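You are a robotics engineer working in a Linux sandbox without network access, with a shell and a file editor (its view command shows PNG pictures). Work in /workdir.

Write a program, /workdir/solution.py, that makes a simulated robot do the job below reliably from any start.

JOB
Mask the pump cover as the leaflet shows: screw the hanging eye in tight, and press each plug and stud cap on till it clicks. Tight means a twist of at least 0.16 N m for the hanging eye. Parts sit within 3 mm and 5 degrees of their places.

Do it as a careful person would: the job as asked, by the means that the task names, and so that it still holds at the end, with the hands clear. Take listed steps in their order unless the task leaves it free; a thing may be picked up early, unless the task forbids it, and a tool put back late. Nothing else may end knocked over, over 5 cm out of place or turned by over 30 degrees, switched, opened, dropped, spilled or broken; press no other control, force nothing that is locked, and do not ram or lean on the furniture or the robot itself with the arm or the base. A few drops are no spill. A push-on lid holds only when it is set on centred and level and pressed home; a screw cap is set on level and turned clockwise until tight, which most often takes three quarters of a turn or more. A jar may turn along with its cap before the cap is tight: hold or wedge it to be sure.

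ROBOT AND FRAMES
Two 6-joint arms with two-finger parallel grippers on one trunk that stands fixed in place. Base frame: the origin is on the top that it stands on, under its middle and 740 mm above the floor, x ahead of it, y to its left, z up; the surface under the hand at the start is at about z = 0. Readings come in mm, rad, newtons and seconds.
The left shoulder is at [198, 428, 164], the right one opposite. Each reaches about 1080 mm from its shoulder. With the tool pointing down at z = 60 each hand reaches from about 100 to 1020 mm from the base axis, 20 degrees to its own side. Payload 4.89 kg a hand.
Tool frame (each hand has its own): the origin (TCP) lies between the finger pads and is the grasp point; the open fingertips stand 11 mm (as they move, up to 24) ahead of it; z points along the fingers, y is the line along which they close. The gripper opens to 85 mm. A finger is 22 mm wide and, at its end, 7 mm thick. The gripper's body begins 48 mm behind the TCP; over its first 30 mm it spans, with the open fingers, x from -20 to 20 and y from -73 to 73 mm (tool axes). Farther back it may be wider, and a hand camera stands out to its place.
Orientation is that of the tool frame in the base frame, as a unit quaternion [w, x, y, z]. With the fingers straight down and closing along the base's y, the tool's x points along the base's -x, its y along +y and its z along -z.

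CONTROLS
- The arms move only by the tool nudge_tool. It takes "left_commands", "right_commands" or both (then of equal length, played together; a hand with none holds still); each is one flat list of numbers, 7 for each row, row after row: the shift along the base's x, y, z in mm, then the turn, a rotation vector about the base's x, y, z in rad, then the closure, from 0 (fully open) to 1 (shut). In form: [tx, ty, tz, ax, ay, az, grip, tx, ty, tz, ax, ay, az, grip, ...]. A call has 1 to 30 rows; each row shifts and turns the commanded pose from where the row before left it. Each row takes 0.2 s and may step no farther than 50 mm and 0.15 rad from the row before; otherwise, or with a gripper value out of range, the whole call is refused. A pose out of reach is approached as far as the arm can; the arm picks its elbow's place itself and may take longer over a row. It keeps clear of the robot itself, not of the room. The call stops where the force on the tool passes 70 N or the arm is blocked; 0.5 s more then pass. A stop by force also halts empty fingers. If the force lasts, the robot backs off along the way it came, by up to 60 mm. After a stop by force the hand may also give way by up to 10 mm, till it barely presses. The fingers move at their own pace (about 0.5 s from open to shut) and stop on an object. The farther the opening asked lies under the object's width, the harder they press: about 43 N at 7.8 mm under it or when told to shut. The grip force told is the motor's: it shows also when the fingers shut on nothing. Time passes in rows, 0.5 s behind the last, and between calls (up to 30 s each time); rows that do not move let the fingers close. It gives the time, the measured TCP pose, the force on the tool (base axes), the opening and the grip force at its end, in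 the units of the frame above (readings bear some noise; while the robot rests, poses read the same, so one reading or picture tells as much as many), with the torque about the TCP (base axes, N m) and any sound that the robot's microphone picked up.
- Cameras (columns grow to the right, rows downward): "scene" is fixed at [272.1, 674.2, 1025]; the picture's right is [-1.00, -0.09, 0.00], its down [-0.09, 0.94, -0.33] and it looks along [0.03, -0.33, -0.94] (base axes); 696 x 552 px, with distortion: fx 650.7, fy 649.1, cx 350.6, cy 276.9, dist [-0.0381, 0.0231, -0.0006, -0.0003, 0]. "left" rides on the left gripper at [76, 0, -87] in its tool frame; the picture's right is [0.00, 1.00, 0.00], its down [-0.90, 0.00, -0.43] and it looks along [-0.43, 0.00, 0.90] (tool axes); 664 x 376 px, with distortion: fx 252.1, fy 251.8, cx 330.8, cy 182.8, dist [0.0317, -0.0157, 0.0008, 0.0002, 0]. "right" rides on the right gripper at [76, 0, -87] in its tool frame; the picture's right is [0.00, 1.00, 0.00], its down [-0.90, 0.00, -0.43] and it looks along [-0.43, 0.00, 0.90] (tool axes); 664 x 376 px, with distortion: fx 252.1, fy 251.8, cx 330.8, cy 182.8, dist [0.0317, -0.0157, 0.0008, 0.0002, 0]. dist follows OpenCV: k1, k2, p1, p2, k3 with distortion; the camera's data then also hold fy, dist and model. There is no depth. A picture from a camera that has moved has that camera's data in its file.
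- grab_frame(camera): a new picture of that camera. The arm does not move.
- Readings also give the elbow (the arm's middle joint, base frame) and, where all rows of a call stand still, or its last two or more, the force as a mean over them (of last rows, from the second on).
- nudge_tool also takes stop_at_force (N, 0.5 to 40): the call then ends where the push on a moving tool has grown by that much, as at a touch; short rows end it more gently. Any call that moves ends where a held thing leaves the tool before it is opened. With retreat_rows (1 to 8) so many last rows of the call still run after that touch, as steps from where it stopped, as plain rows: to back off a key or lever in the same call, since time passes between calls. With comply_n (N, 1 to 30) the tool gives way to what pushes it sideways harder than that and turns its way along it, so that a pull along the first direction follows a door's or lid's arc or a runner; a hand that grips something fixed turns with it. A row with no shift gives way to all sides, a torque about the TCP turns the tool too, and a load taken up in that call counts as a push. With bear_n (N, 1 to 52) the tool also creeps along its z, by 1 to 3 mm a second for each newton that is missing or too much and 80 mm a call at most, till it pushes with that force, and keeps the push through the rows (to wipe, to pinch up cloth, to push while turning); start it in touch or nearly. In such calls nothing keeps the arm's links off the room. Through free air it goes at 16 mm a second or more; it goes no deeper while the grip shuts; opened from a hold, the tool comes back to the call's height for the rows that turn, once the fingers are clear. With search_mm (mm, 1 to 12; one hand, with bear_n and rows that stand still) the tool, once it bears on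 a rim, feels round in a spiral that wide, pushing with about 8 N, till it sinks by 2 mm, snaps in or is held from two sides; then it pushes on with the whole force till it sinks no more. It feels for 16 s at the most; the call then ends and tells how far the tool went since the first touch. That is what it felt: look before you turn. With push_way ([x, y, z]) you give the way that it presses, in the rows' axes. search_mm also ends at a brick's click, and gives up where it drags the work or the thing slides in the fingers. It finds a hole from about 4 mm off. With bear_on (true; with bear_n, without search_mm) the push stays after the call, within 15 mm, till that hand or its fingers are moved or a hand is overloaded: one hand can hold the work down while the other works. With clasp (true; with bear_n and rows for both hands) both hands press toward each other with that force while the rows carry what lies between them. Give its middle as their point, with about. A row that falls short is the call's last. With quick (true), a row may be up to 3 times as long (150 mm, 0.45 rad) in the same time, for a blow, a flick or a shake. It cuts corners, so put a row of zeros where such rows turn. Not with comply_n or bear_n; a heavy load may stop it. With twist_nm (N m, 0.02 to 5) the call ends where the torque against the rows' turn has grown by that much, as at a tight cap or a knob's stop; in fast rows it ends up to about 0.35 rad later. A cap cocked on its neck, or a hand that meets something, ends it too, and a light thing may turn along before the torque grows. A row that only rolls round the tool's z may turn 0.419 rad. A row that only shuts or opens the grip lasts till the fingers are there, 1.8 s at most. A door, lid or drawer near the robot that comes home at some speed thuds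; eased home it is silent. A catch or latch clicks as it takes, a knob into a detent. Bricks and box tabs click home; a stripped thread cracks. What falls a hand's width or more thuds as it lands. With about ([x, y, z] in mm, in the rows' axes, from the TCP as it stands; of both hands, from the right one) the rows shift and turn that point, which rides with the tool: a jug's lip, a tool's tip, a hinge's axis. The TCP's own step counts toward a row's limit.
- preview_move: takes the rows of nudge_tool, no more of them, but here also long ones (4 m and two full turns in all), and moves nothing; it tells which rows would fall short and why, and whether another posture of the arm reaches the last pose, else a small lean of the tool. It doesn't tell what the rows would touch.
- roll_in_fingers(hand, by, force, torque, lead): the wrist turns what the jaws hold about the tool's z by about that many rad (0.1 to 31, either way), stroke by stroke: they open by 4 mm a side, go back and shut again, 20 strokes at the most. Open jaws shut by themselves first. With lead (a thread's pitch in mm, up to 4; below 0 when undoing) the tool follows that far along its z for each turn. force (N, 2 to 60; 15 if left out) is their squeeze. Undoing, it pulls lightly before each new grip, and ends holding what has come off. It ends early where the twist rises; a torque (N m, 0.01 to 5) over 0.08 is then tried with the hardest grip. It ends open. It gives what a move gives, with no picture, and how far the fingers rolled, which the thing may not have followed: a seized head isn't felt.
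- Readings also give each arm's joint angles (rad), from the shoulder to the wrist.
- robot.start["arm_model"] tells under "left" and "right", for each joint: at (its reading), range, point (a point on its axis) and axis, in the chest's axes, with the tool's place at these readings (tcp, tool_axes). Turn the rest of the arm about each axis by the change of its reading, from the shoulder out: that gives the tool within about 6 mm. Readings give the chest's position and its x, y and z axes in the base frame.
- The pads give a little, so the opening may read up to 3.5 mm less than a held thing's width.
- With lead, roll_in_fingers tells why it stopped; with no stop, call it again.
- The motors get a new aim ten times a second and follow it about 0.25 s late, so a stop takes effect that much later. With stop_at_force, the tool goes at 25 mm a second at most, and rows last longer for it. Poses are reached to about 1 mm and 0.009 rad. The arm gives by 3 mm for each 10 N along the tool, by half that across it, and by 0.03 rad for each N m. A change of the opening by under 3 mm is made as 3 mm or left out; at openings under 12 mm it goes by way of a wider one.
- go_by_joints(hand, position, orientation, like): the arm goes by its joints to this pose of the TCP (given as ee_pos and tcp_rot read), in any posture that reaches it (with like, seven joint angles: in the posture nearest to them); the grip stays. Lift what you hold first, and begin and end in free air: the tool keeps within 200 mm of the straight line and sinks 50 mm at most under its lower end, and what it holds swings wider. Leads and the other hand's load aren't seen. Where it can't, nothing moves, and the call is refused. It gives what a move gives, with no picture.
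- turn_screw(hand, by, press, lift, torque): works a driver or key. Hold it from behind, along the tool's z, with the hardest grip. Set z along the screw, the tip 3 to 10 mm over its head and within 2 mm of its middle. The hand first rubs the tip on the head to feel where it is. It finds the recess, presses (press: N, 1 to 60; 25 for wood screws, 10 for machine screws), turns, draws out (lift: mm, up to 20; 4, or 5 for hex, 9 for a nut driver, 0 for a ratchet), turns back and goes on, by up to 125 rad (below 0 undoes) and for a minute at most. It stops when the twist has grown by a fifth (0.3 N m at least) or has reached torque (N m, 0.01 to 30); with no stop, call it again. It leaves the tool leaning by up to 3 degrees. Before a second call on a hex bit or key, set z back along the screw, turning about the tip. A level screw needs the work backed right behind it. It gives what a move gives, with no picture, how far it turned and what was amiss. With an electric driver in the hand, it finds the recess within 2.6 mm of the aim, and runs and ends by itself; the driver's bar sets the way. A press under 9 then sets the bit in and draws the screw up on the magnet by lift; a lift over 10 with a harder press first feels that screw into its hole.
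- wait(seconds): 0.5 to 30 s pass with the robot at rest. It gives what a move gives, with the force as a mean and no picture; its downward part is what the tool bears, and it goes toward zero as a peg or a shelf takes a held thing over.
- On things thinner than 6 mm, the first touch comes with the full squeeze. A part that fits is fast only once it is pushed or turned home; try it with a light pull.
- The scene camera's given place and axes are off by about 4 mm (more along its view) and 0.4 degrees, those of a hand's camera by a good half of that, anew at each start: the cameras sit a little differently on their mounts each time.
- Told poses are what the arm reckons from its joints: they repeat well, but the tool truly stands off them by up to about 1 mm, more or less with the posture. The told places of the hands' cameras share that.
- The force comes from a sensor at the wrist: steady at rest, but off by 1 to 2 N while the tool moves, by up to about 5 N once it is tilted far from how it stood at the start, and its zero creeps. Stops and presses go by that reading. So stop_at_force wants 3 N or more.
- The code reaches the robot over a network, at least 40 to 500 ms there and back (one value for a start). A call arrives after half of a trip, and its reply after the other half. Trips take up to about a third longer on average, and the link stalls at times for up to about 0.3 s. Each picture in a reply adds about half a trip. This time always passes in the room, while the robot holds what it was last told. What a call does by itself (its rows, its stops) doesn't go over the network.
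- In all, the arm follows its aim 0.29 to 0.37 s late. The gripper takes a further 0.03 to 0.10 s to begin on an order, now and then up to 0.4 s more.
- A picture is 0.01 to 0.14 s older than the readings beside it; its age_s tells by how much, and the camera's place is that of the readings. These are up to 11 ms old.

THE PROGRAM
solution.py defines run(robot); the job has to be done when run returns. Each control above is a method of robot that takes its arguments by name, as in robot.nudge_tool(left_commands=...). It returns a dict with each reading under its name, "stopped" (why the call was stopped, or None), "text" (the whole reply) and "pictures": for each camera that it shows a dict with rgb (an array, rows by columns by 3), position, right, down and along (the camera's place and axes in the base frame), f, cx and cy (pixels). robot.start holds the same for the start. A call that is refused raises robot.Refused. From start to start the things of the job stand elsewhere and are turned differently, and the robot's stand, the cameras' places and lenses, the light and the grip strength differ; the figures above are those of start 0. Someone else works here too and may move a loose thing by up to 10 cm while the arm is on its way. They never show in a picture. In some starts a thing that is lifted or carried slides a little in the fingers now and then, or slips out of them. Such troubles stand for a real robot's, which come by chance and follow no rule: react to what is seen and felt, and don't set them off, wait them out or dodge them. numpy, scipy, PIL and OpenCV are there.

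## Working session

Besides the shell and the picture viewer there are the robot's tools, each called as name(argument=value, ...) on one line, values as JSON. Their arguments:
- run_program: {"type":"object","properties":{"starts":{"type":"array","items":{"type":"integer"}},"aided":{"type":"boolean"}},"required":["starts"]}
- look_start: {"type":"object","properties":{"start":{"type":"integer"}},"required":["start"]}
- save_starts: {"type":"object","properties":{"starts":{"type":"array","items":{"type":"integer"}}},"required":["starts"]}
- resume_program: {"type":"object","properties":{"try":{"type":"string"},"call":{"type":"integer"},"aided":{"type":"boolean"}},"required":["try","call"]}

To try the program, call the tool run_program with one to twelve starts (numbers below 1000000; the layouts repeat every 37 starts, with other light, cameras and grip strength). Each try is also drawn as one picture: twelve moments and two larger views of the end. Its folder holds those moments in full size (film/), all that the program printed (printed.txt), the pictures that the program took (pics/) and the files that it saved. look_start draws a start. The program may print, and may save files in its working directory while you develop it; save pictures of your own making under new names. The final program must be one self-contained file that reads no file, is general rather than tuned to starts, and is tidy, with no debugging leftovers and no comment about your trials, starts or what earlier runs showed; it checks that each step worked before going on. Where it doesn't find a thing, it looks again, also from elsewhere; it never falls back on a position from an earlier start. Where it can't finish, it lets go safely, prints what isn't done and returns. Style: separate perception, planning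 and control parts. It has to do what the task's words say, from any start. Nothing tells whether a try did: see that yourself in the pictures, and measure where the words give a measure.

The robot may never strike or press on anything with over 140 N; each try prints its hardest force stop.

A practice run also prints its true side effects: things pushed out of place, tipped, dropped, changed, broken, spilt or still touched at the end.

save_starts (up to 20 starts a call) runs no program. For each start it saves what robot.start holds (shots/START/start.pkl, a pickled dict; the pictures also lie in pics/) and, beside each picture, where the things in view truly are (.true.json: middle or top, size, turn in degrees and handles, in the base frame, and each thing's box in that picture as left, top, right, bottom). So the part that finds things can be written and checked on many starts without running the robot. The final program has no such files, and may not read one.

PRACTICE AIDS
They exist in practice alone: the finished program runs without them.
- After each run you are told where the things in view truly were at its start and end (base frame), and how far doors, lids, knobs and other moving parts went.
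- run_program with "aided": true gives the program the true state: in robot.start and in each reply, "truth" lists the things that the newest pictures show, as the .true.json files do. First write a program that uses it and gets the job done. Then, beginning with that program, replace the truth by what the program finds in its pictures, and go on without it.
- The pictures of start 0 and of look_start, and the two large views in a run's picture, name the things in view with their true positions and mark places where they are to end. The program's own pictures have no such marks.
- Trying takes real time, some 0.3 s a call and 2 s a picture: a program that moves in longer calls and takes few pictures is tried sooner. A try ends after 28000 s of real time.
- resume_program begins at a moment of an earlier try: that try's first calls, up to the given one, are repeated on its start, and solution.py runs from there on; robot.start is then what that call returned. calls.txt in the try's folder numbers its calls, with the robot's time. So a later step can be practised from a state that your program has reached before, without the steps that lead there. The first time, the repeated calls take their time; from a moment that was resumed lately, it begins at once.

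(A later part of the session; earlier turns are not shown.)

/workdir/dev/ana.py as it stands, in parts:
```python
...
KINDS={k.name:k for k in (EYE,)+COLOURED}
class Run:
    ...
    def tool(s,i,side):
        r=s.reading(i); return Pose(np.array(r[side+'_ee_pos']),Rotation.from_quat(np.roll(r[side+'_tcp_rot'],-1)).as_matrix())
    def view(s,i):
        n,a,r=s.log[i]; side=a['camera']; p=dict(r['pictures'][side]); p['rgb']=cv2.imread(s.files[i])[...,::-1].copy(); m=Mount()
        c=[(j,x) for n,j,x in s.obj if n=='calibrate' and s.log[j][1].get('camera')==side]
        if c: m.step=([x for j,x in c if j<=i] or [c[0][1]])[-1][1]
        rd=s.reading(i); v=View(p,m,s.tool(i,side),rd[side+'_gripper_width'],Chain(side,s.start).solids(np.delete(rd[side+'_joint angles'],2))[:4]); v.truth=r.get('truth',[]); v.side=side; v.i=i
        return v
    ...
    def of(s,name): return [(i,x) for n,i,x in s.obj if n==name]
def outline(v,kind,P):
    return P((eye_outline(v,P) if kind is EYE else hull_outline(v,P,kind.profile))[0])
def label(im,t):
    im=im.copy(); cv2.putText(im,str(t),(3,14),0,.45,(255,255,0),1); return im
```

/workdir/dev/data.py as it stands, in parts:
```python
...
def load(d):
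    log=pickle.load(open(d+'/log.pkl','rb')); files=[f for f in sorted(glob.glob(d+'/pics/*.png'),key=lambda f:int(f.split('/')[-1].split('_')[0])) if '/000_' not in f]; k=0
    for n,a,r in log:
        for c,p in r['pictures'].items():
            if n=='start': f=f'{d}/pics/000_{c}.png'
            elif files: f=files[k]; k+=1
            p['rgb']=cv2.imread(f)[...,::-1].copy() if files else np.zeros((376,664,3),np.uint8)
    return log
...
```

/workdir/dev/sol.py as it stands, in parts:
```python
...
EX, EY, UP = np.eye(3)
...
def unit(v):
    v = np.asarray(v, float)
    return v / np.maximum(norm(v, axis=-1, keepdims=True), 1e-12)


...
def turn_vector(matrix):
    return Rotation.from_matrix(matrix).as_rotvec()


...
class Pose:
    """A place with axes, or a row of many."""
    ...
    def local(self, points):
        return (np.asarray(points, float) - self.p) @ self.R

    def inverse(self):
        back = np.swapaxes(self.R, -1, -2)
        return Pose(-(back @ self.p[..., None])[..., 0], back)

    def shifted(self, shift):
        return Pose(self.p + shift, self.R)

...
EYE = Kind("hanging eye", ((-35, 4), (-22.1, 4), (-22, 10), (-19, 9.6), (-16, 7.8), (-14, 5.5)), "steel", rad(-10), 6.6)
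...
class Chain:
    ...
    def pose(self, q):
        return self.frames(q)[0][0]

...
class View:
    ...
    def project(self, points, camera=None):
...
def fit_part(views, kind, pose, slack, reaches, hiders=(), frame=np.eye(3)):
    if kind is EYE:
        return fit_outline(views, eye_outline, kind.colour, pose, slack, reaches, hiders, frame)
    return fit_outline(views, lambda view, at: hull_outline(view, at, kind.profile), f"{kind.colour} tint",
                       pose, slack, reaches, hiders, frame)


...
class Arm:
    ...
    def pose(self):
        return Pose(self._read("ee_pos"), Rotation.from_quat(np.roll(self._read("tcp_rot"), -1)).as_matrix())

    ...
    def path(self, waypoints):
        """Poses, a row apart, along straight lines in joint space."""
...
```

```bash
cd /workdir && for s in 34 23 32 20 51; do mkdir -p keep/030_start$s; cp runs/030_start$s/pics/*.png keep/030_start$s/; done; cp solution.py tmp/solution_030.py; cut -c1-220 runs/030_start34/trace.txt | head -70; cat tmp/a3.py
```

```text
[36] fit_cover d[ 1.1 -0.6 -0.1] 0.11 s0.90 n3292 
[36] calibrate [ 277.5 -206.2   -0.1] yaw-40.92 s0.90 n3292 mount[-0.8 -0.5  1.2] 
[36] review <steel [275.1 -49.4   6.6] az52 el-10 s0.53 l0.56> <red [  -3.4 -135.4   17.1] az0 el90 s0.71 l0.56> <blue [ 168.9 -344.5    7.4] az-44 el8 s0.67 l0.61> <blue [ 113.2 -226.2    7.4] az29 el8 s0.79 l0.61> <gre
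[36] taking right <steel [275.1 -49.4   6.6] az52 el-10 s0.53 l0.56> relay tilt0 slant100 w36/48 m10.4 (4s)
[45] review  
[45] inspect <steel [275.9 -49.7   6.6] az52 el-10 s0.52 l0.58> 
[45] taking right <steel [275.9 -49.7   6.6] az52 el-10 s0.52 l0.58> relay tilt0 slant100 w36/48 m10.4 (4s)
[52] pick w36.0 (4s)
[52] laying [212.1  34.8  24.1] m14.9 lean0 (7s)
[59] lay None (7s)
[59] taking right <steel [212.2  35.2   6.7] az-90 el-10 s0.52 l1.00> direct tilt45 slant55 w36/48 m15.2 
[68] review  
[68] inspect <steel [211.7  36.8   6.6] az-91 el-10 s0.49 l0.55> 
[68] taking right <steel [211.7  36.8   6.6] az-91 el-10 s0.49 l0.55> direct tilt45 slant55 w36/48 m15.2 
[75] pick w35.7 
[75] seating [ 305.2 -148.5   64.4] m4.8 lean-55 seat0 
[78] fit_cover d[ 0.4  1.1 -0. ] 0.01 s0.64 n337 
[81] feel_for_hole [ 307.3 -150.2   62.4] stopped in row 1 (right hand): it sank and bears again, or is held fro 
[83] lead_in True off[ 2.2  2.8 -0.7] F[10.3  3.   2.4] 
[95] fit_cover d[-1.5 -1.5  0. ] 1.24 s0.22 n1057 
[95] !! fit_next the cover is not where it was
[130] fit_cover d[-0.2 -1.2 -0. ] 0.43 s0.84 n3211 
[130] calibrate [ 271.7 -210.3   -0. ] yaw-39.37 s0.84 n3211 mount[-1.  -0.8  1.4] 
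[130] review <red [  -3.  -135.4   17.6] az0 el90 s0.79 l0.57> <blue [ 169.  -344.2    7.4] az-43 el8 s0.73 l0.61> <blue [ 113.7 -225.7    7.4] az29 el8 s0.76 l0.60> <green [ 456.3 -427.4   19. ] az121 el0 s0.81 l0.64> <
[130] !! fit_next no hanging eye is to be seen
[167] fit_cover d[ 0.2 -1.8 -0. ] 0.42 s0.85 n3309 
[167] calibrate [ 271.6 -210.5   -0. ] yaw-39.42 s0.85 n3309 mount[-1.1  0.1  1.2] 
[167] review <red [  -3.4 -135.3   17.5] az0 el90 s0.78 l0.57> <blue [ 168.7 -344.1    7.4] az-45 el8 s0.70 l0.61> <blue [ 113.1 -226.     7.4] az29 el8 s0.78 l0.61> <green [ 456.5 -428.3   18. ] az122 el9 s0.78 l0.63> <
[167] !! fit_next no hanging eye is to be seen
[202] fit_cover d[ 1.4  0.9 -0. ] 0.06 s0.84 n3271 
[202] calibrate [ 271.7 -210.2   -0. ] yaw-39.40 s0.84 n3271 mount[-1.  -0.9  1.3] 
[202] review <steel [ 551.9 -153.3   22.1] az-131 el33 s0.21 l0.25> <red [  -3.6 -135.    16.9] az0 el90 s0.74 l0.56> <blue [ 168.8 -344.1    7.4] az-43 el8 s0.72 l0.61> <blue [ 113.5 -225.5    7.4] az29 el8 s0.77 l0.60>
[202] !! taking no way to take the hanging eye
[213] review  
[222] review  
[231] review  
[231] !! inspect the hanging eye is not where it was seen
[235] !! taking no way to take the hanging eye
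[246] review  
[246] !! inspect the hanging eye is not where it was seen
[250] !! taking no way to take the hanging eye
[263] review  
[263] !! inspect the hanging eye is not where it was seen
[300] fit_cover d[ 0.3 -1.1  0. ] 0.49 s0.84 n3208 
[300] calibrate [ 271.7 -210.1    0. ] yaw-39.40 s0.84 n3208 mount[-0.8 -1.2  1.2] 
[300] review <red [  -1.8 -135.5   23.7] az0 el90 s0.45 l0.56> <blue [ 169.1 -344.1    7.4] az-43 el8 s0.72 l0.61> <blue [ 113.5 -225.4    7.4] az29 el8 s0.73 l0.60> <green [ 456.2 -427.4   19. ] az121 el0 s0.81 l0.64> <
[300] !! fit_next no hanging eye is to be seen
[337] fit_cover d[-0.1  1.5 -0. ] 0.31 s0.84 n3280 
[337] calibrate [ 271.7 -210.2   -0. ] yaw-39.40 s0.84 n3280 mount[-0.9 -1.   1.4] 
[337] review <red [  -3.4 -135.2   17.2] az0 el90 s0.76 l0.57> <blue [ 168.9 -344.1    7.4] az-45 el8 s0.68 l0.61> <blue [ 113.5 -225.6    7.4] az29 el8 s0.76 l0.60> <green [ 456.4 -427.7   19. ] az122 el0 s0.81 l0.63> <
[337] !! fit_next no hanging eye is to be seen
[373] fit_cover d[1.2 0.4 0. ] 0.10 s0.82 n3273 
[373] calibrate [ 271.6 -210.3    0. ] yaw-39.40 s0.82 n3273 mount[-1.1 -1.3  1.2] 
[373] review <red [  -3.3 -135.    17.3] az0 el90 s0.76 l0.56> <blue [ 168.8 -344.2    7.4] az-43 el8 s0.71 l0.61> <blue [ 113.5 -225.6    7.4] az29 el8 s0.77 l0.60> <green [ 456.1 -427.7   18.7] az122 el7 s0.80 l0.64> <
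[373] !! fit_next no hanging eye is to be seen
[409] fit_cover d[ 1.2 -1.1 -0. ] 0.30 s0.85 n3236 
[409] calibrate [ 271.8 -210.3   -0. ] yaw-39.41 s0.85 n3236 mount[-0.9 -0.9  1.3] 
[409] review <red [  -2.1 -135.7   22.2] az0 el90 s0.45 l0.56> <blue [ 169.1 -344.2    7.4] az-42 el8 s0.73 l0.61> <blue [ 113.5 -225.5    7.4] az29 el8 s0.73 l0.60> <green [ 532.1 -313.1    7. ] az0 el0 s0.79 l0.61> <gr
[409] !! fit_next no hanging eye is to be seen
import sys; sys.path.insert(0,'/workdir/dev')
from ana import *
R=Run(sys.argv[1]); lo,hi=int(sys.argv[2]),int(sys.argv[3])
for i in range(lo,hi+1):
    n,a,r=R.log[i]
    if n=='grab_frame': print(i,'pic'); continue
    if n=='preview_move': continue
    side=([k.split('_')[0] for k in a if 'commands' in k] or [sys.argv[4] if len(sys.argv)>4 else 'left'])[0]
    rows=np.reshape(a.get(side+'_commands',[0]*7),(-1,7)); o={k:v for k,v in a.items() if 'commands' not in k}
    heard=[l for l in r['text'].splitlines() if l.startswith('heard')]
    print(i,f"t{r['time']:.1f}",n[:5],len(rows),rows[:,:3].sum(0).round(1),f'rot{np.degrees(norm(rows[:,3:6],axis=1).sum()):.0f}',o or '',np.array(r[side+'_ee_pos']),'F',np.array(r[side+'_ft_force']),'w',r[side+'_gripper_width'],(r['stopped'] or '')[:50],*heard)
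```

```bash
cd /workdir && python3 tmp/a3.py 030_34 70 88 right; python3 - <<'EOF'
import sys; sys.path.insert(0,'/workdir/dev')
from ana import *
R=Run('030_34')
for i in range(66,97):
    n,a,r=R.log[i]
    T=[(t['name'],t['centre'],t.get('tilt'),t.get('yaw')) for t in r.get('truth',[]) if t['name'] in('pump cover','hanging eye')]
    if T: print(i,n,T)
print(R.log[81][2]['text'])
EOF
```

```text
70 t120.5 nudge 19 [-45.6  58.2 -19.7] rot132  [211.4  28.3  70. ] F [ 0.9  3.7 -0.8] w 47.2 
71 pic
72 t123.4 nudge 9 [  0.   0. -45.] rot0 {'stop_at_force': 6} [211.7  28.2  24.9] F [0.9 3.2 0.1] w 47.2 
73 t125.2 nudge 1 [0. 0. 0.] rot0  [211.6  28.1  24.9] F [1.  3.8 0. ] w 35.7 
75 t127.4 nudge 6 [ 0.  0. 45.] rot0  [211.3  28.4  69.7] F [ 1.4  3.1 -1.9] w 35.7 
77 t132.3 nudge 18 [  93.6 -176.8   39.3] rot128  [ 305.2 -147.6  109.5] F [ 1.6 -1.  -0.5] w 35.7 
78 pic
79 t135.2 nudge 9 [  0.3   0.9 -34. ] rot0 {'stop_at_force': 6} [ 305.2 -147.5   74.4] F [ 1.9 -1.5 -0.2] w 35.7 
80 t138.0 nudge 14 [  0.   0. -11.] rot0 {'stop_at_force': 4} [ 304.8 -147.1   68.8] F [ 1.8 -1.1  1. ] w 35.7 stopped in row 10 (right hand): the force on the t
81 t154.7 nudge 1 [0. 0. 0.] rot0 {'bear_n': 5, 'search_mm': 4, 'push_way': [0, 0, -1]} [ 307.3 -150.2   62.4] F [ 1.8 -1.9  1. ] w 35.7 stopped in row 1 (right hand): it sank and bears a
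82 t157.1 nudge 5 [-1.8  2.8  0. ] rot1 {'stop_at_force': 8} [ 307.9 -144.6   63.7] F [9.7 3.1 2.5] w 10.5 stopped in row 5 (right hand): the force on the to
83 t158.1 nudge 1 [0. 0. 0.] rot0 {'stop_at_force': 4} [ 307.7 -144.6   63.7] F [10.3  3.   2.4] w 10.5 
84 t159.7 nudge 1 [0. 0. 0.] rot0  [ 307.8 -144.5   63.7] F [ 1.1 -1.9  0.5] w 45.8 
86 t161.9 nudge 6 [ 0.  0. 45.] rot0  [ 305.1 -146.6  107.4] F [ 1.3 -1.3  0.5] w 45.8 
88 t165.8 nudge 14 [-34.  -42.8  19.4] rot104  [ 271.4 -189.4  127.1] F [ 1.3  0.7 -0.1] w 85.0 
66 preview_move [('pump cover', [278.0, -207.0, 25.0], 0, -41.0), ('hanging eye', [212.0, 44.0, 8.0], 100, 1.0)]
67 nudge_tool [('pump cover', [278.0, -207.0, 25.0], 0, -41.0), ('hanging eye', [212.0, 44.0, 8.0], 100, 1.0)]
68 grab_frame [('pump cover', [278.0, -207.0, 25.0], 0, -41.0), ('hanging eye', [212.0, 44.0, 8.0], 100, 1.0)]
69 preview_move [('pump cover', [278.0, -207.0, 25.0], 0, -41.0), ('hanging eye', [212.0, 44.0, 8.0], 100, 1.0)]
70 nudge_tool [('pump cover', [278.0, -207.0, 25.0], 0, -41.0), ('hanging eye', [212.0, 44.0, 8.0], 100, 1.0)]
71 grab_frame [('pump cover', [278.0, -207.0, 25.0], 0, -41.0), ('hanging eye', [212.0, 44.0, 8.0], 100, 1.0)]
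72 nudge_tool [('pump cover', [278.0, -207.0, 25.0], 0, -41.0), ('hanging eye', [212.0, 44.0, 8.0], 100, 1.0)]
73 nudge_tool [('pump cover', [278.0, -207.0, 25.0], 0, -41.0), ('hanging eye', [212.0, 44.0, 8.0], 100, 0.0)]
74 preview_move [('pump cover', [278.0, -207.0, 25.0], 0, -41.0), ('hanging eye', [212.0, 44.0, 8.0], 100, 0.0)]
75 nudge_tool [('pump cover', [278.0, -207.0, 25.0], 0, -41.0), ('hanging eye', [211.0, 44.0, 53.0], 100, 0.0)]
76 preview_move [('pump cover', [278.0, -207.0, 25.0], 0, -41.0), ('hanging eye', [211.0, 44.0, 53.0], 100, 0.0)]
77 nudge_tool [('pump cover', [278.0, -207.0, 25.0], 0, -41.0), ('hanging eye', [312.0, -166.0, 98.0], 2, 23.0)]
78 grab_frame [('pump cover', [278.0, -207.0, 25.0], 0, -41.0), ('hanging eye', [312.0, -166.0, 98.0], 2, 23.0)]
79 nudge_tool [('pump cover', [278.0, -207.0, 25.0], 0, -41.0), ('hanging eye', [312.0, -166.0, 63.0], 2, 23.0)]
80 nudge_tool [('pump cover', [278.0, -207.0, 25.0], 0, -41.0), ('hanging eye', [311.0, -166.0, 57.0], 2, 23.0)]
81 nudge_tool [('pump cover', [278.0, -207.0, 25.0], 0, -41.0), ('hanging eye', [313.0, -167.0, 51.0], 4, 28.0)]
82 nudge_tool [('pump cover', [272.0, -211.0, 25.0], 0, -39.0), ('hanging eye', [305.0, -171.0, 50.0], 0, 46.0)]
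83 nudge_tool [('pump cover', [272.0, -211.0, 25.0], 0, -39.0), ('hanging eye', [305.0, -171.0, 50.0], 0, 46.0)]
84 nudge_tool [('pump cover', [272.0, -211.0, 25.0], 0, -39.0), ('hanging eye', [305.0, -171.0, 50.0], 0, 46.0)]
85 preview_move [('pump cover', [272.0, -211.0, 25.0], 0, -39.0), ('hanging eye', [305.0, -171.0, 50.0], 0, 46.0)]
86 nudge_tool [('pump cover', [272.0, -211.0, 25.0], 0, -39.0), ('hanging eye', [305.0, -171.0, 50.0], 0, 46.0)]
87 preview_move [('pump cover', [272.0, -211.0, 25.0], 0, -39.0), ('hanging eye', [305.0, -171.0, 50.0], 0, 46.0)]
88 nudge_tool [('pump cover', [272.0, -211.0, 25.0], 0, -39.0), ('hanging eye', [305.0, -171.0, 50.0], 0, 46.0)]
89 grab_frame [('pump cover', [272.0, -211.0, 25.0], 0, -39.0), ('hanging eye', [305.0, -171.0, 50.0], 0, 46.0)]
90 preview_move [('pump cover', [272.0, -211.0, 25.0], 0, -39.0), ('hanging eye', [305.0, -171.0, 50.0], 0, 46.0)]
91 nudge_tool [('pump cover', [272.0, -211.0, 25.0], 0, -39.0), ('hanging eye', [305.0, -171.0, 50.0], 0, 46.0)]
92 grab_frame [('pump cover', [272.0, -211.0, 25.0], 0, -39.0), ('hanging eye', [305.0, -171.0, 50.0], 0, 46.0)]
93 preview_move [('pump cover', [272.0, -211.0, 25.0], 0, -39.0), ('hanging eye', [305.0, -171.0, 50.0], 0, 46.0)]
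94 nudge_tool [('pump cover', [272.0, -211.0, 25.0], 0, -39.0), ('hanging eye', [305.0, -171.0, 50.0], 0, 46.0)]
95 grab_frame [('pump cover', [272.0, -211.0, 25.0], 0, -39.0), ('hanging eye', [305.0, -171.0, 50.0], 0, 46.0)]
96 wait [('pump cover', [272.0, -211.0, 25.0], 0, -39.0), ('hanging eye', [305.0, -171.0, 50.0], 0, 46.0)]
time: 154.7
left_ee_pos: [32.1, 216.3, 636.6]
left_tcp_rot: [-0.001, 0.478, 0.878, 0.0]
left_ft_force: [0.6, -0.2, 0.1]
left_mean force: [0.5, -0.1, -0.02]
left_moment: [0.03, 0.08, 0.0]
left_gripper_width: 85.0
left_grip_force: 0.0
left_joint angles: [0.993, -0.401, 0.0, 1.002, 0.599, 1.569, -0.003]
left_elbow: [-35.9, 554.9, 554.8]
right_ee_pos: [307.3, -150.2, 62.4]
right_tcp_rot: [0.382, 0.512, 0.721, -0.267]
right_ft_force: [1.8, -1.9, 1.0]
right_mean force: [1.62, -1.53, 4.72]
right_moment: [0.18, 0.18, -0.15]
right_gripper_width: 35.7
right_grip_force: 38.7
right_joint angles: [0.92, 0.349, 0.0, 2.101, 1.777, 2.334, 2.435]
right_elbow: [142.0, -299.9, 564.1]
right joints allow a turn about the tool's z of: [0.524, -5.411]
the right tool went since the first touch: [2.4, -3.2, -6.2]
chest position: [0.1, -0.1, 164.2]
chest axes: [[1.0, 0.0, 0.0], [0.0, 1.0, 0.0], [0.0, 0.0, 1.0]]
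stopped in row 1 (right hand): it sank and bears again, or is held from two sides; the commanded pose is now the measured one
```

```bash
cd /workdir && for f in runs/02[67]_*/trace.txt runs/030_*/trace.txt; do echo "$(echo $f | cut -d/ -f2) $(awk '/ screw | stroke /{exit} /feel_for|lead_in|!!/{printf "%s | ", substr($0,1,75)}' $f | cut -c1-330)"; done
```

```text
026_start10 [74] !! travel the part slipped out of the fingers | [112] !! travel the part slipped out of the fingers | [174] feel_for_hole [ 337.1 -185.2   60.7] stopped in row 1 (right hand): i | [174] lead_in True off[-1.2  0.5 -1.4] F[-0.7 -0.2  0.5]  | 
026_start11 [57] feel_for_hole [247.1 285.1  62.4] stopped in row 1 (left hand): it san | [57] lead_in True off[ 0.2 -2.2 -1.7] F[ 1.7 -0.9  0.7]  | 
026_start12 [45] !! inspect the hanging eye is not where it was seen | [81] !! fit_next no hanging eye is to be seen | [127] !! inspect the hanging eye is not where it was seen | [172] !! inspect the hanging eye is not where it was seen | [208] !! fit_next no hanging eye is to be seen | [245] !! fit_next no hanging eye is to be seen | [289]
026_start13 [57] feel_for_hole [303.4 215.8  63.1] stopped in row 1 (left hand): it san | [57] lead_in True off[-0.9 -0.1 -1.3] F[ 3.4 -3.6  2.5]  | 
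026_start14 [56] lead_in True off[ 0.5  0.3 -0.2] F[ 4.1 -0.8 -0.5]  | 
026_start15 [79] feel_for_hole [339.3 248.3  65.1] None  | [79] lead_in True off[0.2 1.8 1.1] F[-1.  -5.3  0.7]  | 
026_start16 [56] lead_in True off[-0. -0. -0.] F[ 1.1 -0.1  0.9]  | 
026_start3 [78] feel_for_hole [255.1 278.8  62.5] stopped in row 1 (left hand): it san | [78] lead_in True off[ 0.3 -0.  -1.4] F[-1.9  1.9 -1.4]  | 
026_start6 [78] feel_for_hole [ 320.1 -246.9   63. ] stopped in row 1 (right hand): it | [78] lead_in True off[ 0.  -0.6 -1.2] F[-2.6 -1.  -0.2]  | 
026_start7 [56] lead_in True off[ 0.3 -0.5  0.2] F[ 2.7  0.8 -0.8]  | 
026_start8 [56] lead_in True off[-0.4  0.2  2.3] F[ 0.1 -1.  -0.3]  | 
026_start9 [57] feel_for_hole [299.  309.1  59.1] stopped in row 1 (left hand): it san | [57] lead_in True off[-0.3  0.  -1.9] F[1.6 1.1 0.4]  | 
027_start12 [58] feel_for_hole [318.1 175.8  79.1] stopped in row 1 (left hand): it san | [58] lead_in True off[-0.5  1.5 -2.8] F[ 0.5 -0.4  0.7]  | 
027_start13 [58] feel_for_hole [303.7 216.3  63. ] stopped in row 1 (left hand): it san | [58] lead_in True off[-1.1  0.4 -1.3] F[ 3.8 -3.5  3. ]  | 
027_start14 [58] feel_for_hole [ 195.1 -337.6   62.4] stopped in row 1 (right hand): it | [58] lead_in True off[-0.6 -2.5  0. ] F[ 3.3 -1.2 -0.2]  | 
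027_start18 [58] feel_for_hole [337.2 255.8  60.4] stopped in row 1 (left hand): it san | [58] lead_in True off[-1.1  0.1 -0.1] F[-0.3  0.8 -0.4]  | 
027_start20 [58] feel_for_hole [374.4 204.7  60.9] None  | [58] lead_in True off[ 0.7 -0.7 -1.2] F[-4.3  2.8  1.4]  | 
027_start21 [57] lead_in True off[-0.6  0.3 -0.3] F[-2.4  1.   2.1]  | 
027_start23 [58] feel_for_hole [354.1 218.9  64.8] None  | [58] lead_in True off[ 1.  -6.5  1.8] F[-1.4 -5.9  3.5]  | 
027_start24 [80] lead_in True off[-0.2 -0.4 -0.6] F[-2.6 -1.  -3.7]  | 
027_start26 [58] feel_for_hole [ 343.4 -143.5   60.5] stopped in row 1 (right hand): it | [58] lead_in True off[ 0.6 -0.  -0.4] F[1.4 2.7 1.8]  | 
027_start27 [57] lead_in True off[-0.1  0.1 -0.3] F[ 2.3 -1.5  1.3]  | 
027_start28 [81] feel_for_hole [250.3 198.   61.8] stopped in row 1 (left hand): it san | [81] lead_in True off[-1.6  1.4 -2.4] F[ 1.7  0.6 -1.8]  | 
030_start13 [57] lead_in True off[-0.  -0.1 -0.3] F[ 3.8 -3.6  1.7]  | 
030_start19 [81] feel_for_hole [225.  154.9  63. ] None  | [81] lead_in True off[-0.7 -0.7 -1. ] F[-0.9  2.9  3.8]  | 
030_start20 [81] lead_in True off[-0.1 -0.2 -0.5] F[-2.4 -0.5 -2. ]  | 
030_start23 [54] !! hover_over the part slipped out of the fingers | [123] feel_for_hole [353.8 220.8  53. ] None  | [125] lead_in True off[  0.4  -3.4 -10.8] F[-1.8 -4.2 -0.3]  | [137] !! fit_next the hanging eye does not stand in its seat | [202] feel_for_hole [350.8 224.   63.7] stopped in row 1 (left hand): it sa | [202] lead_in True of
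030_start29 [80] lead_in True off[ 0.2 -0.1 -0.3] F[0.1 2.4 1.6]  | 
030_start30 [58] feel_for_hole [321.  309.   62.1] stopped in row 1 (left hand): it san | [58] lead_in True off[ 0.2 -0.8 -1.6] F[ 3.2  0.2 -0.8]  | 
030_start32 [76] !! back_off the part slipped out of the fingers | [110] lead_in True off[ 0.5 -0.5 -0.2] F[ 1.1  0.8 -0.4]  | 
030_start33 [58] feel_for_hole [334.1 184.8  64.9] None  | [60] lead_in True off[-0.8 -0.1 -0.2] F[1.  0.4 0.7]  | 
030_start34 [81] feel_for_hole [ 307.3 -150.2   62.4] stopped in row 1 (right hand): it | [83] lead_in True off[ 2.2  2.8 -0.7] F[10.3  3.   2.4]  | [95] !! fit_next the cover is not where it was | [130] !! fit_next no hanging eye is to be seen | [167] !! fit_next no hanging eye is to be seen | [202] !! taking no way to take the hanging eye
030_start35 [83] feel_for_hole [ 227.9 -163.3   63.3] stopped in row 1 (right hand): it | [83] lead_in True off[ 0.6 -0.7 -0.6] F[ 2.6  0.9 -1. ]  | 
030_start49 [57] lead_in True off[ 0.1 -0.2 -0.2] F[ 0.3 -0.1 -0.6]  | 
030_start51 [57] lead_in True off[-0.1 -0.1 -0.9] F[ 1.7  2.4 -1.2]  | 
```

```bash
cd /workdir && cat > tmp/d1.py <<'EOF'
import sys; sys.path.insert(0,'/workdir/dev')
from ana import *
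R=Run(sys.argv[1]); lo,hi=int(sys.argv[2]),int(sys.argv[3]); name=sys.argv[4]; side='left'; last=None
for i in range(lo,hi+1):
    n,a,r=R.log[i]
    if n in('grab_frame','preview_move'): continue
    side=([k.split('_')[0] for k in a if 'commands' in k] or [side])[0]
    rows=np.reshape(a.get(side+'_commands',[0]*7),(-1,7)); o=','.join(f'{k[:4]}{v}' for k,v in a.items() if 'commands' not in k and k!='push_way')
    p=np.array(r[side+'_ee_pos']); T=[t for t in r.get('truth',[]) if t['name']==name]; t=min(T,key=lambda t:norm(t['centre']-p),default=None)
    heard=[l for l in r['text'].splitlines() if l.startswith('heard')]
    print(i,rows[:,:3].sum(0).round(1),o,p,'F',np.array(r[side+'_ft_force']),'w',r[side+'_gripper_width'],(r['stopped'] or '')[28:60],*heard,'T',t and (t['centre'],t['tilt'],t['yaw']))
EOF
grep -n '!!' runs/030_start{23,32,20,51}/trace.txt
```

```text
runs/030_start23/trace.txt:10:[54] !! hover_over the part slipped out of the fingers
runs/030_start23/trace.txt:33:[137] !! fit_next the hanging eye does not stand in its seat
runs/030_start23/trace.txt:91:[386] !! hover_over the part slipped out of the fingers
runs/030_start32/trace.txt:15:[76] !! back_off the part slipped out of the fingers
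runs/030_start32/trace.txt:99:[413] !! fit_next the stud cap does not stand in its seat
runs/030_start32/trace.txt:120:[479] !! pick the stud cap has moved
runs/030_start32/trace.txt:125:[495] !! pick the stud cap has moved
runs/030_start20/trace.txt:99:[405] !! pick the fingers missed the stud cap
runs/030_start51/trace.txt:117:[536] !! pick the fingers missed the stud cap
```

```bash
cd /workdir && sed -n 8,34p runs/030_start23/trace.txt | cut -c1-170; python3 tmp/d1.py 030_23 112 129 'hanging eye'; echo; sed -n 88,127p runs/030_start32/trace.txt | cut -c1-170;  python3 tmp/d1.py 030_32 392 408 'stud cap'
```

```text
[52] pick w36.0 
[52] seating [352.9 224.2  62.8] m5.4 lean61 seat0 
[54] !! hover_over the part slipped out of the fingers
[67] standing_part None 
[67] review  
[76] review  
[76] inspect <steel [443.9 193.5   6.6] az36 el-10 s0.58 l0.49> 
[76] taking left <steel [443.9 193.5   6.6] az36 el-10 s0.58 l0.49> relay tilt0 slant100 w54/66 m8.8 (5s)
[85] review  
[85] inspect <steel [444.2 192.9   6.6] az36 el-10 s0.55 l0.47> 
[85] taking left <steel [444.2 192.9   6.6] az36 el-10 s0.55 l0.47> relay tilt0 slant100 w54/66 m8.7 (3s)
[92] pick w51.9 (3s)
[92] laying [287.3  26.3  21.2] m15.1 lean-0 (8s)
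[99] lay None (8s)
[99] taking left <steel [283.5  34.8   6.7] az150 el-10 s0.55 l1.00> direct tilt45 slant55 w36/48 m15.2 
[108] review  
[108] inspect <steel [282.9  33.    6.6] az150 el-10 s0.49 l0.56> 
[108] taking left <steel [282.9  33.    6.6] az150 el-10 s0.49 l0.56> direct tilt45 slant55 w36/48 m15.2 
[116] pick w35.6 
[116] seating [352.8 224.1  63.9] m5.4 lean-55 seat0 
[120] fit_cover d[-0.  1.  0.] 0.07 s0.64 n318 
[123] feel_for_hole [353.8 220.8  53. ] None 
[125] lead_in True off[  0.4  -3.4 -10.8] F[-1.8 -4.2 -0.3] 
[137] fit_cover d[-0.3 -0.7  0.1] 0.07 s0.83 n1061 
[137] standing_part None 
[137] !! fit_next the hanging eye does not stand in its seat
[148] standing_part None 
113 [  0.   -0.1 -45. ] stop6 [275.9  37.2  25.3] F [-0.3  1.5 -2.4] w 47.2  T ([289.0, 31.0, 8.0], 100, 60.0)
114 [0. 0. 0.]  [275.8  37.2  25.3] F [-0.4  1.2 -2. ] w 35.6  T ([289.0, 30.0, 8.0], 100, 60.0)
116 [ 0.  0. 45.]  [275.8  37.4  69.8] F [-0.7  0.8 -3.5] w 35.6  T ([289.0, 30.0, 52.0], 100, 60.0)
118 [218.8 204.4  55.7]  [494.6 241.8 125.5] F [-1.  -1.2 -0.4] w 35.1  T ([491.0, 235.0, 105.0], 41, 123.0)
119 [-141.7  -17.6  -16.9]  [353.  223.9 109. ] F [-1.6 -3.7 -1.3] w 35.1  T ([337.0, 214.0, 97.0], 3, 135.0)
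121 [ -0.1   1.  -34. ] stop6 [353.8 225.3  74.5] F [-1.8 -3.7 -0.7] w 35.1  T ([338.0, 215.0, 62.0], 3, 135.0)
122 [  0.   0. -11.] stop4 [353.8 225.2  69.2] F [-1.7 -3.6  0. ] w 35.1 ): the force on the tool changed T ([338.0, 215.0, 57.0], 3, 135.0)
123 [0. 0. 0.] bear5,sear4 [353.8 220.8  53. ] F [-1.9 -3.8  0.4] w 8.0  T ([327.0, 201.0, 45.0], 4, -135.0)
124 [-1.1  4.3  0. ] stop8 [353.2 221.6  53. ] F [-1.8 -4.2 -0.3] w 8.0 : the force on the tool changed  T ([326.0, 202.0, 46.0], 4, -136.0)
125 [0. 0. 0.] stop4 [353.1 221.7  53.1] F [-1.8 -4.2 -0.3] w 8.0 : the force on the tool changed  T ([326.0, 202.0, 46.0], 4, -136.0)
126 [0. 0. 0.]  [353.1 221.7  53.1] F [-2.  -3.8 -0.8] w 45.6  T ([282.0, 189.0, 20.0], 100, 10.0)
128 [ 0.  0. 45.]  [353.1 221.8  97.9] F [-2.1 -3.6 -1. ] w 45.6  T ([282.0, 189.0, 20.0], 100, 10.0)

[380] taking left <green [192.5 301.    7. ] az-83 el0 s0.84 l0.60> direct tilt-24 slant66 w14/26 m13.7 
[389] review  
[389] inspect <green [192.6 300.8   7. ] az-83 el0 s0.82 l0.63> 
[389] taking left <green [192.6 300.8   7. ] az-83 el0 s0.82 l0.63> direct tilt-24 slant66 w14/26 m13.8 
[396] pick w11.0 
[396] seating [391.2 251.2  47.2] m5.4 lean66 seat5 
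[399] fit_cover d[-0.2 -0.2  0. ] 0.27 s0.74 n164 
[402] feel_for_hole [386.7 244.6  33.3] stopped in row 1 (left hand): it sank and bears again, or is held from 
[404] lead_in True off[ -4.6  -6.6 -13.1] F[-1.2  0.7  1.9] 
[413] fit_cover d[-0.2 -0.2 -0. ] 0.13 s0.82 n282 
[413] standing_part None 
[413] !! fit_next the stud cap does not stand in its seat
[426] review  
[426] inspect <green [368.3 217.6  26.5] az0 el90 s0.85 l0.65> 
[426] taking left <green [368.3 217.6  26.5] az0 el90 s0.85 l0.65> direct tilt0 slant0 w14/26 m16.7 (10s)
[435] review  
[435] inspect <green [368.3 217.7  26.6] az0 el90 s0.84 l0.64> 
[435] taking left <green [368.3 217.7  26.6] az0 el90 s0.84 l0.64> direct tilt0 slant0 w14/26 m16.7 (9s)
[442] pick w11.0 (9s)
[442] seating [379.6 234.2  59.7] m5.4 lean0 seat5 
[445] fit_cover d[ 0.2  0.  -0. ] 0.07 s0.76 n194 
[448] feel_for_hole [379.6 233.9  50.2] stopped in row 1 (left hand): it sank and bears again, or is held from 
[448] lead_in True off[ 0.  -0.3 -9.5] F[-0.6  0.2  1.3] 
[457] fit_cover d[0.1 0.1 0. ] 0.12 s0.68 n399 
[457] standing_part <green [379.7 233.9  31. ] az46 el89 s0.78 l1.00> d[0.2 0.  0.1] 
[457] pressing left [379.5 233.9  69.2] m0.7 lean0 
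[457] pressing left [379.5 233.9  69.2] m0.7 lean0 
[467] press None 
[467] taking left <green [ 97.8 -24.5   7. ] az143 el0 s0.84 l0.60> relay tilt12 slant102 w14/26 m10.1 (3s)
[476] review  
[476] inspect <green [ 97.8 -24.9   7. ] az144 el0 s0.85 l0.62> 
[476] taking left <green [ 97.8 -24.9   7. ] az144 el0 s0.85 l0.62> relay tilt12 slant102 w14/26 m10.1 
[479] !! pick the stud cap has moved
[483] taking left <green [ 97.8 -24.9   7. ] az144 el0 s0.85 l0.62> relay tilt12 slant102 w14/26 m10.1 
[492] review  
[492] inspect <green [ 97.7 -24.9   7. ] az144 el0 s0.85 l0.62> 
[492] taking left <green [ 97.7 -24.9   7. ] az144 el0 s0.85 l0.62> relay tilt12 slant102 w14/26 m10.1 
[495] !! pick the stud cap has moved
[499] taking left <green [ 97.7 -24.9   7. ] az144 el0 s0.85 l0.62> relay tilt12 slant102 w14/26 m10.1 
[508] review  
393 [ -0.   0. -45.] stop6 [193.9 294.1  27.8] F [-0.1  0.7  0.2] w 25.8  T ([193.0, 301.0, 7.0], 90, -83.0)
394 [0. 0. 0.]  [194.  294.   27.9] F [-0.4  0.9  0.5] w 11.0  T ([193.0, 301.0, 7.0], 90, -173.0)
396 [ 0.  0. 45.]  [193.8 293.9  73.6] F [ 0.   0.7 -0.1] w 11.0  T ([193.0, 301.0, 52.0], 90, -173.0)
398 [197.7 -42.8  19.1]  [391.9 251.2  92.6] F [-1.8  0.5  1.2] w 10.6  T ([377.0, 229.0, 86.0], 21, 69.0)
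400 [ -0.2  -0.  -31.1] stop6 [391.7 251.1  60.8] F [-1.6  0.2  1.5] w 10.6  T ([377.0, 229.0, 54.0], 21, 69.0)
401 [  0.   0. -14.] stop4 [390.7 250.2  52.9] F [-1.2  0.   1.5] w 10.6 ): the force on the tool changed T ([376.0, 229.0, 46.0], 21, 69.0)
402 [0. 0. 0.] bear5,sear4 [386.7 244.6  33.3] F [-1.5  0.2  2.2] w 10.6 : it sank and bears again, or is T ([372.0, 223.0, 29.0], 26, 69.0)
403 [4.5 6.6 0. ] stop8 [386.6 244.7  34.1] F [-1.4  0.   2. ] w 10.6 : the force on the tool changed  T ([372.0, 223.0, 29.0], 24, 69.0)
404 [0. 0. 0.] stop4 [386.6 244.6  34.1] F [-1.2  0.7  1.9] w 10.6 : the force on the tool changed  T ([372.0, 223.0, 29.0], 24, 69.0)
405 [0. 0. 0.]  [386.6 244.6  34.1] F [-1.2  0.7  1.6] w 23.9  T ([368.0, 218.0, 27.0], 0, 68.0)
407 [ 0.  0. 45.]  [386.4 244.6  79.1] F [-0.9  0.4  1.2] w 23.9  T ([368.0, 218.0, 27.0], 0, 68.0)
```

```bash
cd /workdir && export OMP_NUM_THREADS=1 && for s in 13 19 29 30 33 35 49; do mkdir -p keep/030_start$s; cp runs/030_start$s/pics/*.png keep/030_start$s/; done; du -sh keep; cat > tmp/d2.py <<'EOF'
import sys; sys.path.insert(0,'/workdir/dev')
from ana import *
# collects hover views: (run, view, kind, held belief, truth)
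out=[]
for d in sorted(glob.glob('/workdir/runs/02[67]_*')+glob.glob('/workdir/runs/030_*')):
    r=d.split('/')[-1].replace('start','')
    try: R=Run(r)
    except Exception: continue
    picks=R.of('pick')
    for i,(goal,ok) in R.of('lead_in'):
        j,(name,pp,tool)=[x for x in picks if x[0]<i][-1]; kind=KINDS[name]
        k=max(m for m in range(j,i) if R.log[m][0]=='grab_frame'); side=R.log[k][1]['camera']
        c=max(m for m in range(j) if R.log[m][0]=='nudge_tool' and len(R.log[m][1].get(side+'_commands',[]))==7)
        G=Pose(*tool); x,_,z=G.local(R.tool(c,side).p); held=(G.inverse()@Pose(*pp)).shifted([-x,0,-z]); T=R.tool(k,side); B=T@held
        ctr=B(-8.5*UP) if kind is EYE else B.p
        ts=[t for t in R.log[k][2]['truth'] if t['name']==name]
        if not ts: continue
        t=min(ts,key=lambda t:norm(t['centre']-ctr))
        felt=sum('bear_n' in R.log[m][1] for m in range(k,i+1))
        out.append(dict(run=r,k=k,kind=name,held=(held.p,held.R),tilt=t['tilt'],err=T.R.T@(t['centre']-ctr),felt=felt,off=T.R.T@((R.tool(i,side).p-goal[0])*[1,1,0]),lean=np.degrees(np.arccos(-T.R[2,2])*np.sign(T.R[2,0])),pic=k in R.files))
pickle.dump(out,open('tmp/hover.pkl','wb'))
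np.set_printoptions(precision=1,suppress=True)
for name in KINDS:
    O=[o for o in out if o['kind']==name]; print(name,len(O),'felt',sum(o['felt']>0 for o in O),'tilts',np.bincount([min(o['tilt'],12) for o in O]),'err sd',np.std([o['err'] for o in O if o['tilt']<6],0))
for o in out:
    if o['tilt']>=6 or norm(o['err'])>2.5: print(o['run'],o['k'],o['kind'],'tilt',o['tilt'],o['err'],'felt',o['felt'],o['off'],f"lean{o['lean']:.0f}")
EOF
python3 tmp/d2.py
```

```text
577M	keep
hanging eye 35 felt 22 tilts [ 9 17  5  2  1  1] err sd [0.9 0.4 0.7]
large plug 32 felt 0 tilts [22  9  0  1] err sd [0.5 0.5 0.7]
small plug 62 felt 2 tilts [ 2 38 18  3  0  1] err sd [0.7 0.6 0.8]
stud cap 120 felt 88 tilts [65 53  1  0  0  0  0  0  0  0  0  0  1] err sd [0.6 0.5 0.5]
026_11 181 large plug tilt 3 [ 0.4 -0.3 -2.7] felt 0 [-0.1  0.5  0. ] lean0
027_12 55 hanging eye tilt 2 [-0.3 -0.6 -2.5] felt 1 [-1.3  0.9 -0. ] lean1
030_23 425 small plug tilt 5 [-2.4  0.2 -4. ] felt 0 [-0.6  0.   0.4] lean-37
030_32 399 stud cap tilt 21 [ 2.6 -0.1  5.2] felt 1 [3.3 0.1 7.4] lean66
```

```bash
cd /workdir && export OMP_NUM_THREADS=1 && cat > tmp/d3.py <<'EOF'
import sys; sys.path.insert(0,'/workdir/dev')
from ana import *
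np.set_printoptions(precision=1,suppress=True)
out=pickle.load(open('tmp/hover.pkl','rb')); Rs={}; ims=[]; res={}
for o in out:
    if not o['pic']: continue
    R=Rs.setdefault(o['run'],None) or Run(o['run']); Rs={o['run']:R}
    v=R.view(o['k']); kind=KINDS[o['kind']]; B=v.tool@Pose(*o['held'])
    f=fit_part([v],kind,B,[2,1,2,0.01,0.15,0.01],(4,3,2,1.5,1),(),v.tool.R)
    foot=-kind.foot*UP; d=f.pose(foot)-B(foot); y=v.tool.R[:,1]; a=unit(np.cross(y,UP)); off=v.tool.R@o['off']
    rot=np.degrees(turn_vector(f.pose.R@B.R.T)@y)
    res.setdefault(o['kind'],[]).append((d@a,d@y,rot,f.support,f.seen,off@a,off@y,o['felt'],o['lean'],o['tilt']))
    if abs(rot)>6 or o['tilt']>4 or f.support<0.3: print(o['run'],o['kind'],np.array(res[o['kind']][-1]))
    if o['run'] in('030_32','030_23','030_34','030_35'):
        im=cv2.resize(v.rgb[...,::-1],None,fx=2,fy=2)
        for P,c in((B,(0,255,255)),(f.pose,(0,0,255))):
            for u in v.project(outline(v,kind,P)): cv2.circle(im,tuple(np.round(2*u+.5).astype(int)),0,c)
        ims.append(label(im[300:700,562:762],f"{o['run'][4:]} {o['lean']:.0f}"))
for k,r in res.items():
    r=np.array(r); g=r[:,9]<6; print(k,len(r),'mean',r[g,:7].mean(0),'sd',r[g,:7].std(0))
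    h=g&(r[:,7]>0)&(np.hypot(r[:,5],r[:,6])<3)
    if h.sum()>5: print(' corr along %.2f across %.2f'%(np.corrcoef(r[h,0],r[h,5])[0,1],np.corrcoef(r[h,1],r[h,6])[0,1]),'sd',r[h][:,5:7].std(0))
ims=ims[:21]; cv2.imwrite('tmp/a.png',np.vstack([np.hstack(ims[k:k+7]) for k in range(0,21,7)]))
EOF
python3 tmp/d3.py
```

```text
026_13 hanging eye [  7.7  -0.3 -10.5   0.5 167.    0.9  -0.1   1.  -55.    0. ]
026_3 hanging eye [  6.    0.6  -8.1   0.4 170.   -0.3  -0.2   1.  -54.7   1. ]
026_6 hanging eye [  8.3   0.  -14.8   0.6 165.   -0.3   0.5   1.  -54.7   1. ]
026_7 hanging eye [  5.5  -0.8  -7.7   0.5 170.    0.    0.6   0.  -54.7   1. ]
030_13 hanging eye [  9.    0.  -13.4   0.5 166.    0.1   0.1   0.  -55.2   0. ]
030_23 hanging eye [  4.9  -0.7  -9.    0.5 164.    1.6   3.    1.  -55.    3. ]
030_23 hanging eye [  3.1  -0.9  -7.9   0.5 167.    2.6  -0.    1.  -54.7   2. ]
030_23 small plug [  2.5   0.2  -5.1   0.6  55.    0.7   0.    0.  -37.2   5. ]
030_29 hanging eye [  4.6   0.2  -6.1   0.6 170.    0.1   0.2   0.  -55.2   1. ]
030_30 hanging eye [ -0.9  -1.2   7.7   0.3 165.   -0.8   0.2   1.  -57.4   1. ]
030_30 small plug [ 3.2 -0.1 -7.1  0.8 36.   0.1  0.2  0.  37.3  2. ]
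030_32 stud cap [-0.8 -0.2 -1.1  0.4 23.  -8.1  0.1  1.  66.  21. ]
030_34 hanging eye [  9.1   0.1 -12.6   0.6 167.   -1.9   3.    1.  -54.9   2. ]
030_35 hanging eye [  6.3  -0.   -8.1   0.6 168.   -0.9   0.2   1.  -54.8   1. ]
hanging eye 23 mean [  3.5  -0.3  -4.6   0.5 152.7  -0.1   0.4] sd [ 3.4  0.4  5.7  0.1 32.   1.   0.9]
 corr along -0.13 across -0.24 sd [1.2 0.5]
large plug 11 mean [ 0.4 -0.   2.1  0.8 94.7  0.   0. ] sd [0.4 0.4 1.6 0.  1.  0.2 0.3]
small plug 22 mean [ 1.5 -0.2 -2.1  0.7 51.   0.1  0.1] sd [1.4 0.6 2.9 0.1 9.5 0.4 0.4]
stud cap 45 mean [ 0.1  0.   0.2  0.8 17.2  0.1 -0.1] sd [0.5 0.3 1.6 0.1 4.7 0.6 0.7]
 corr along -0.39 across -0.22 sd [0.7 0.8]
```

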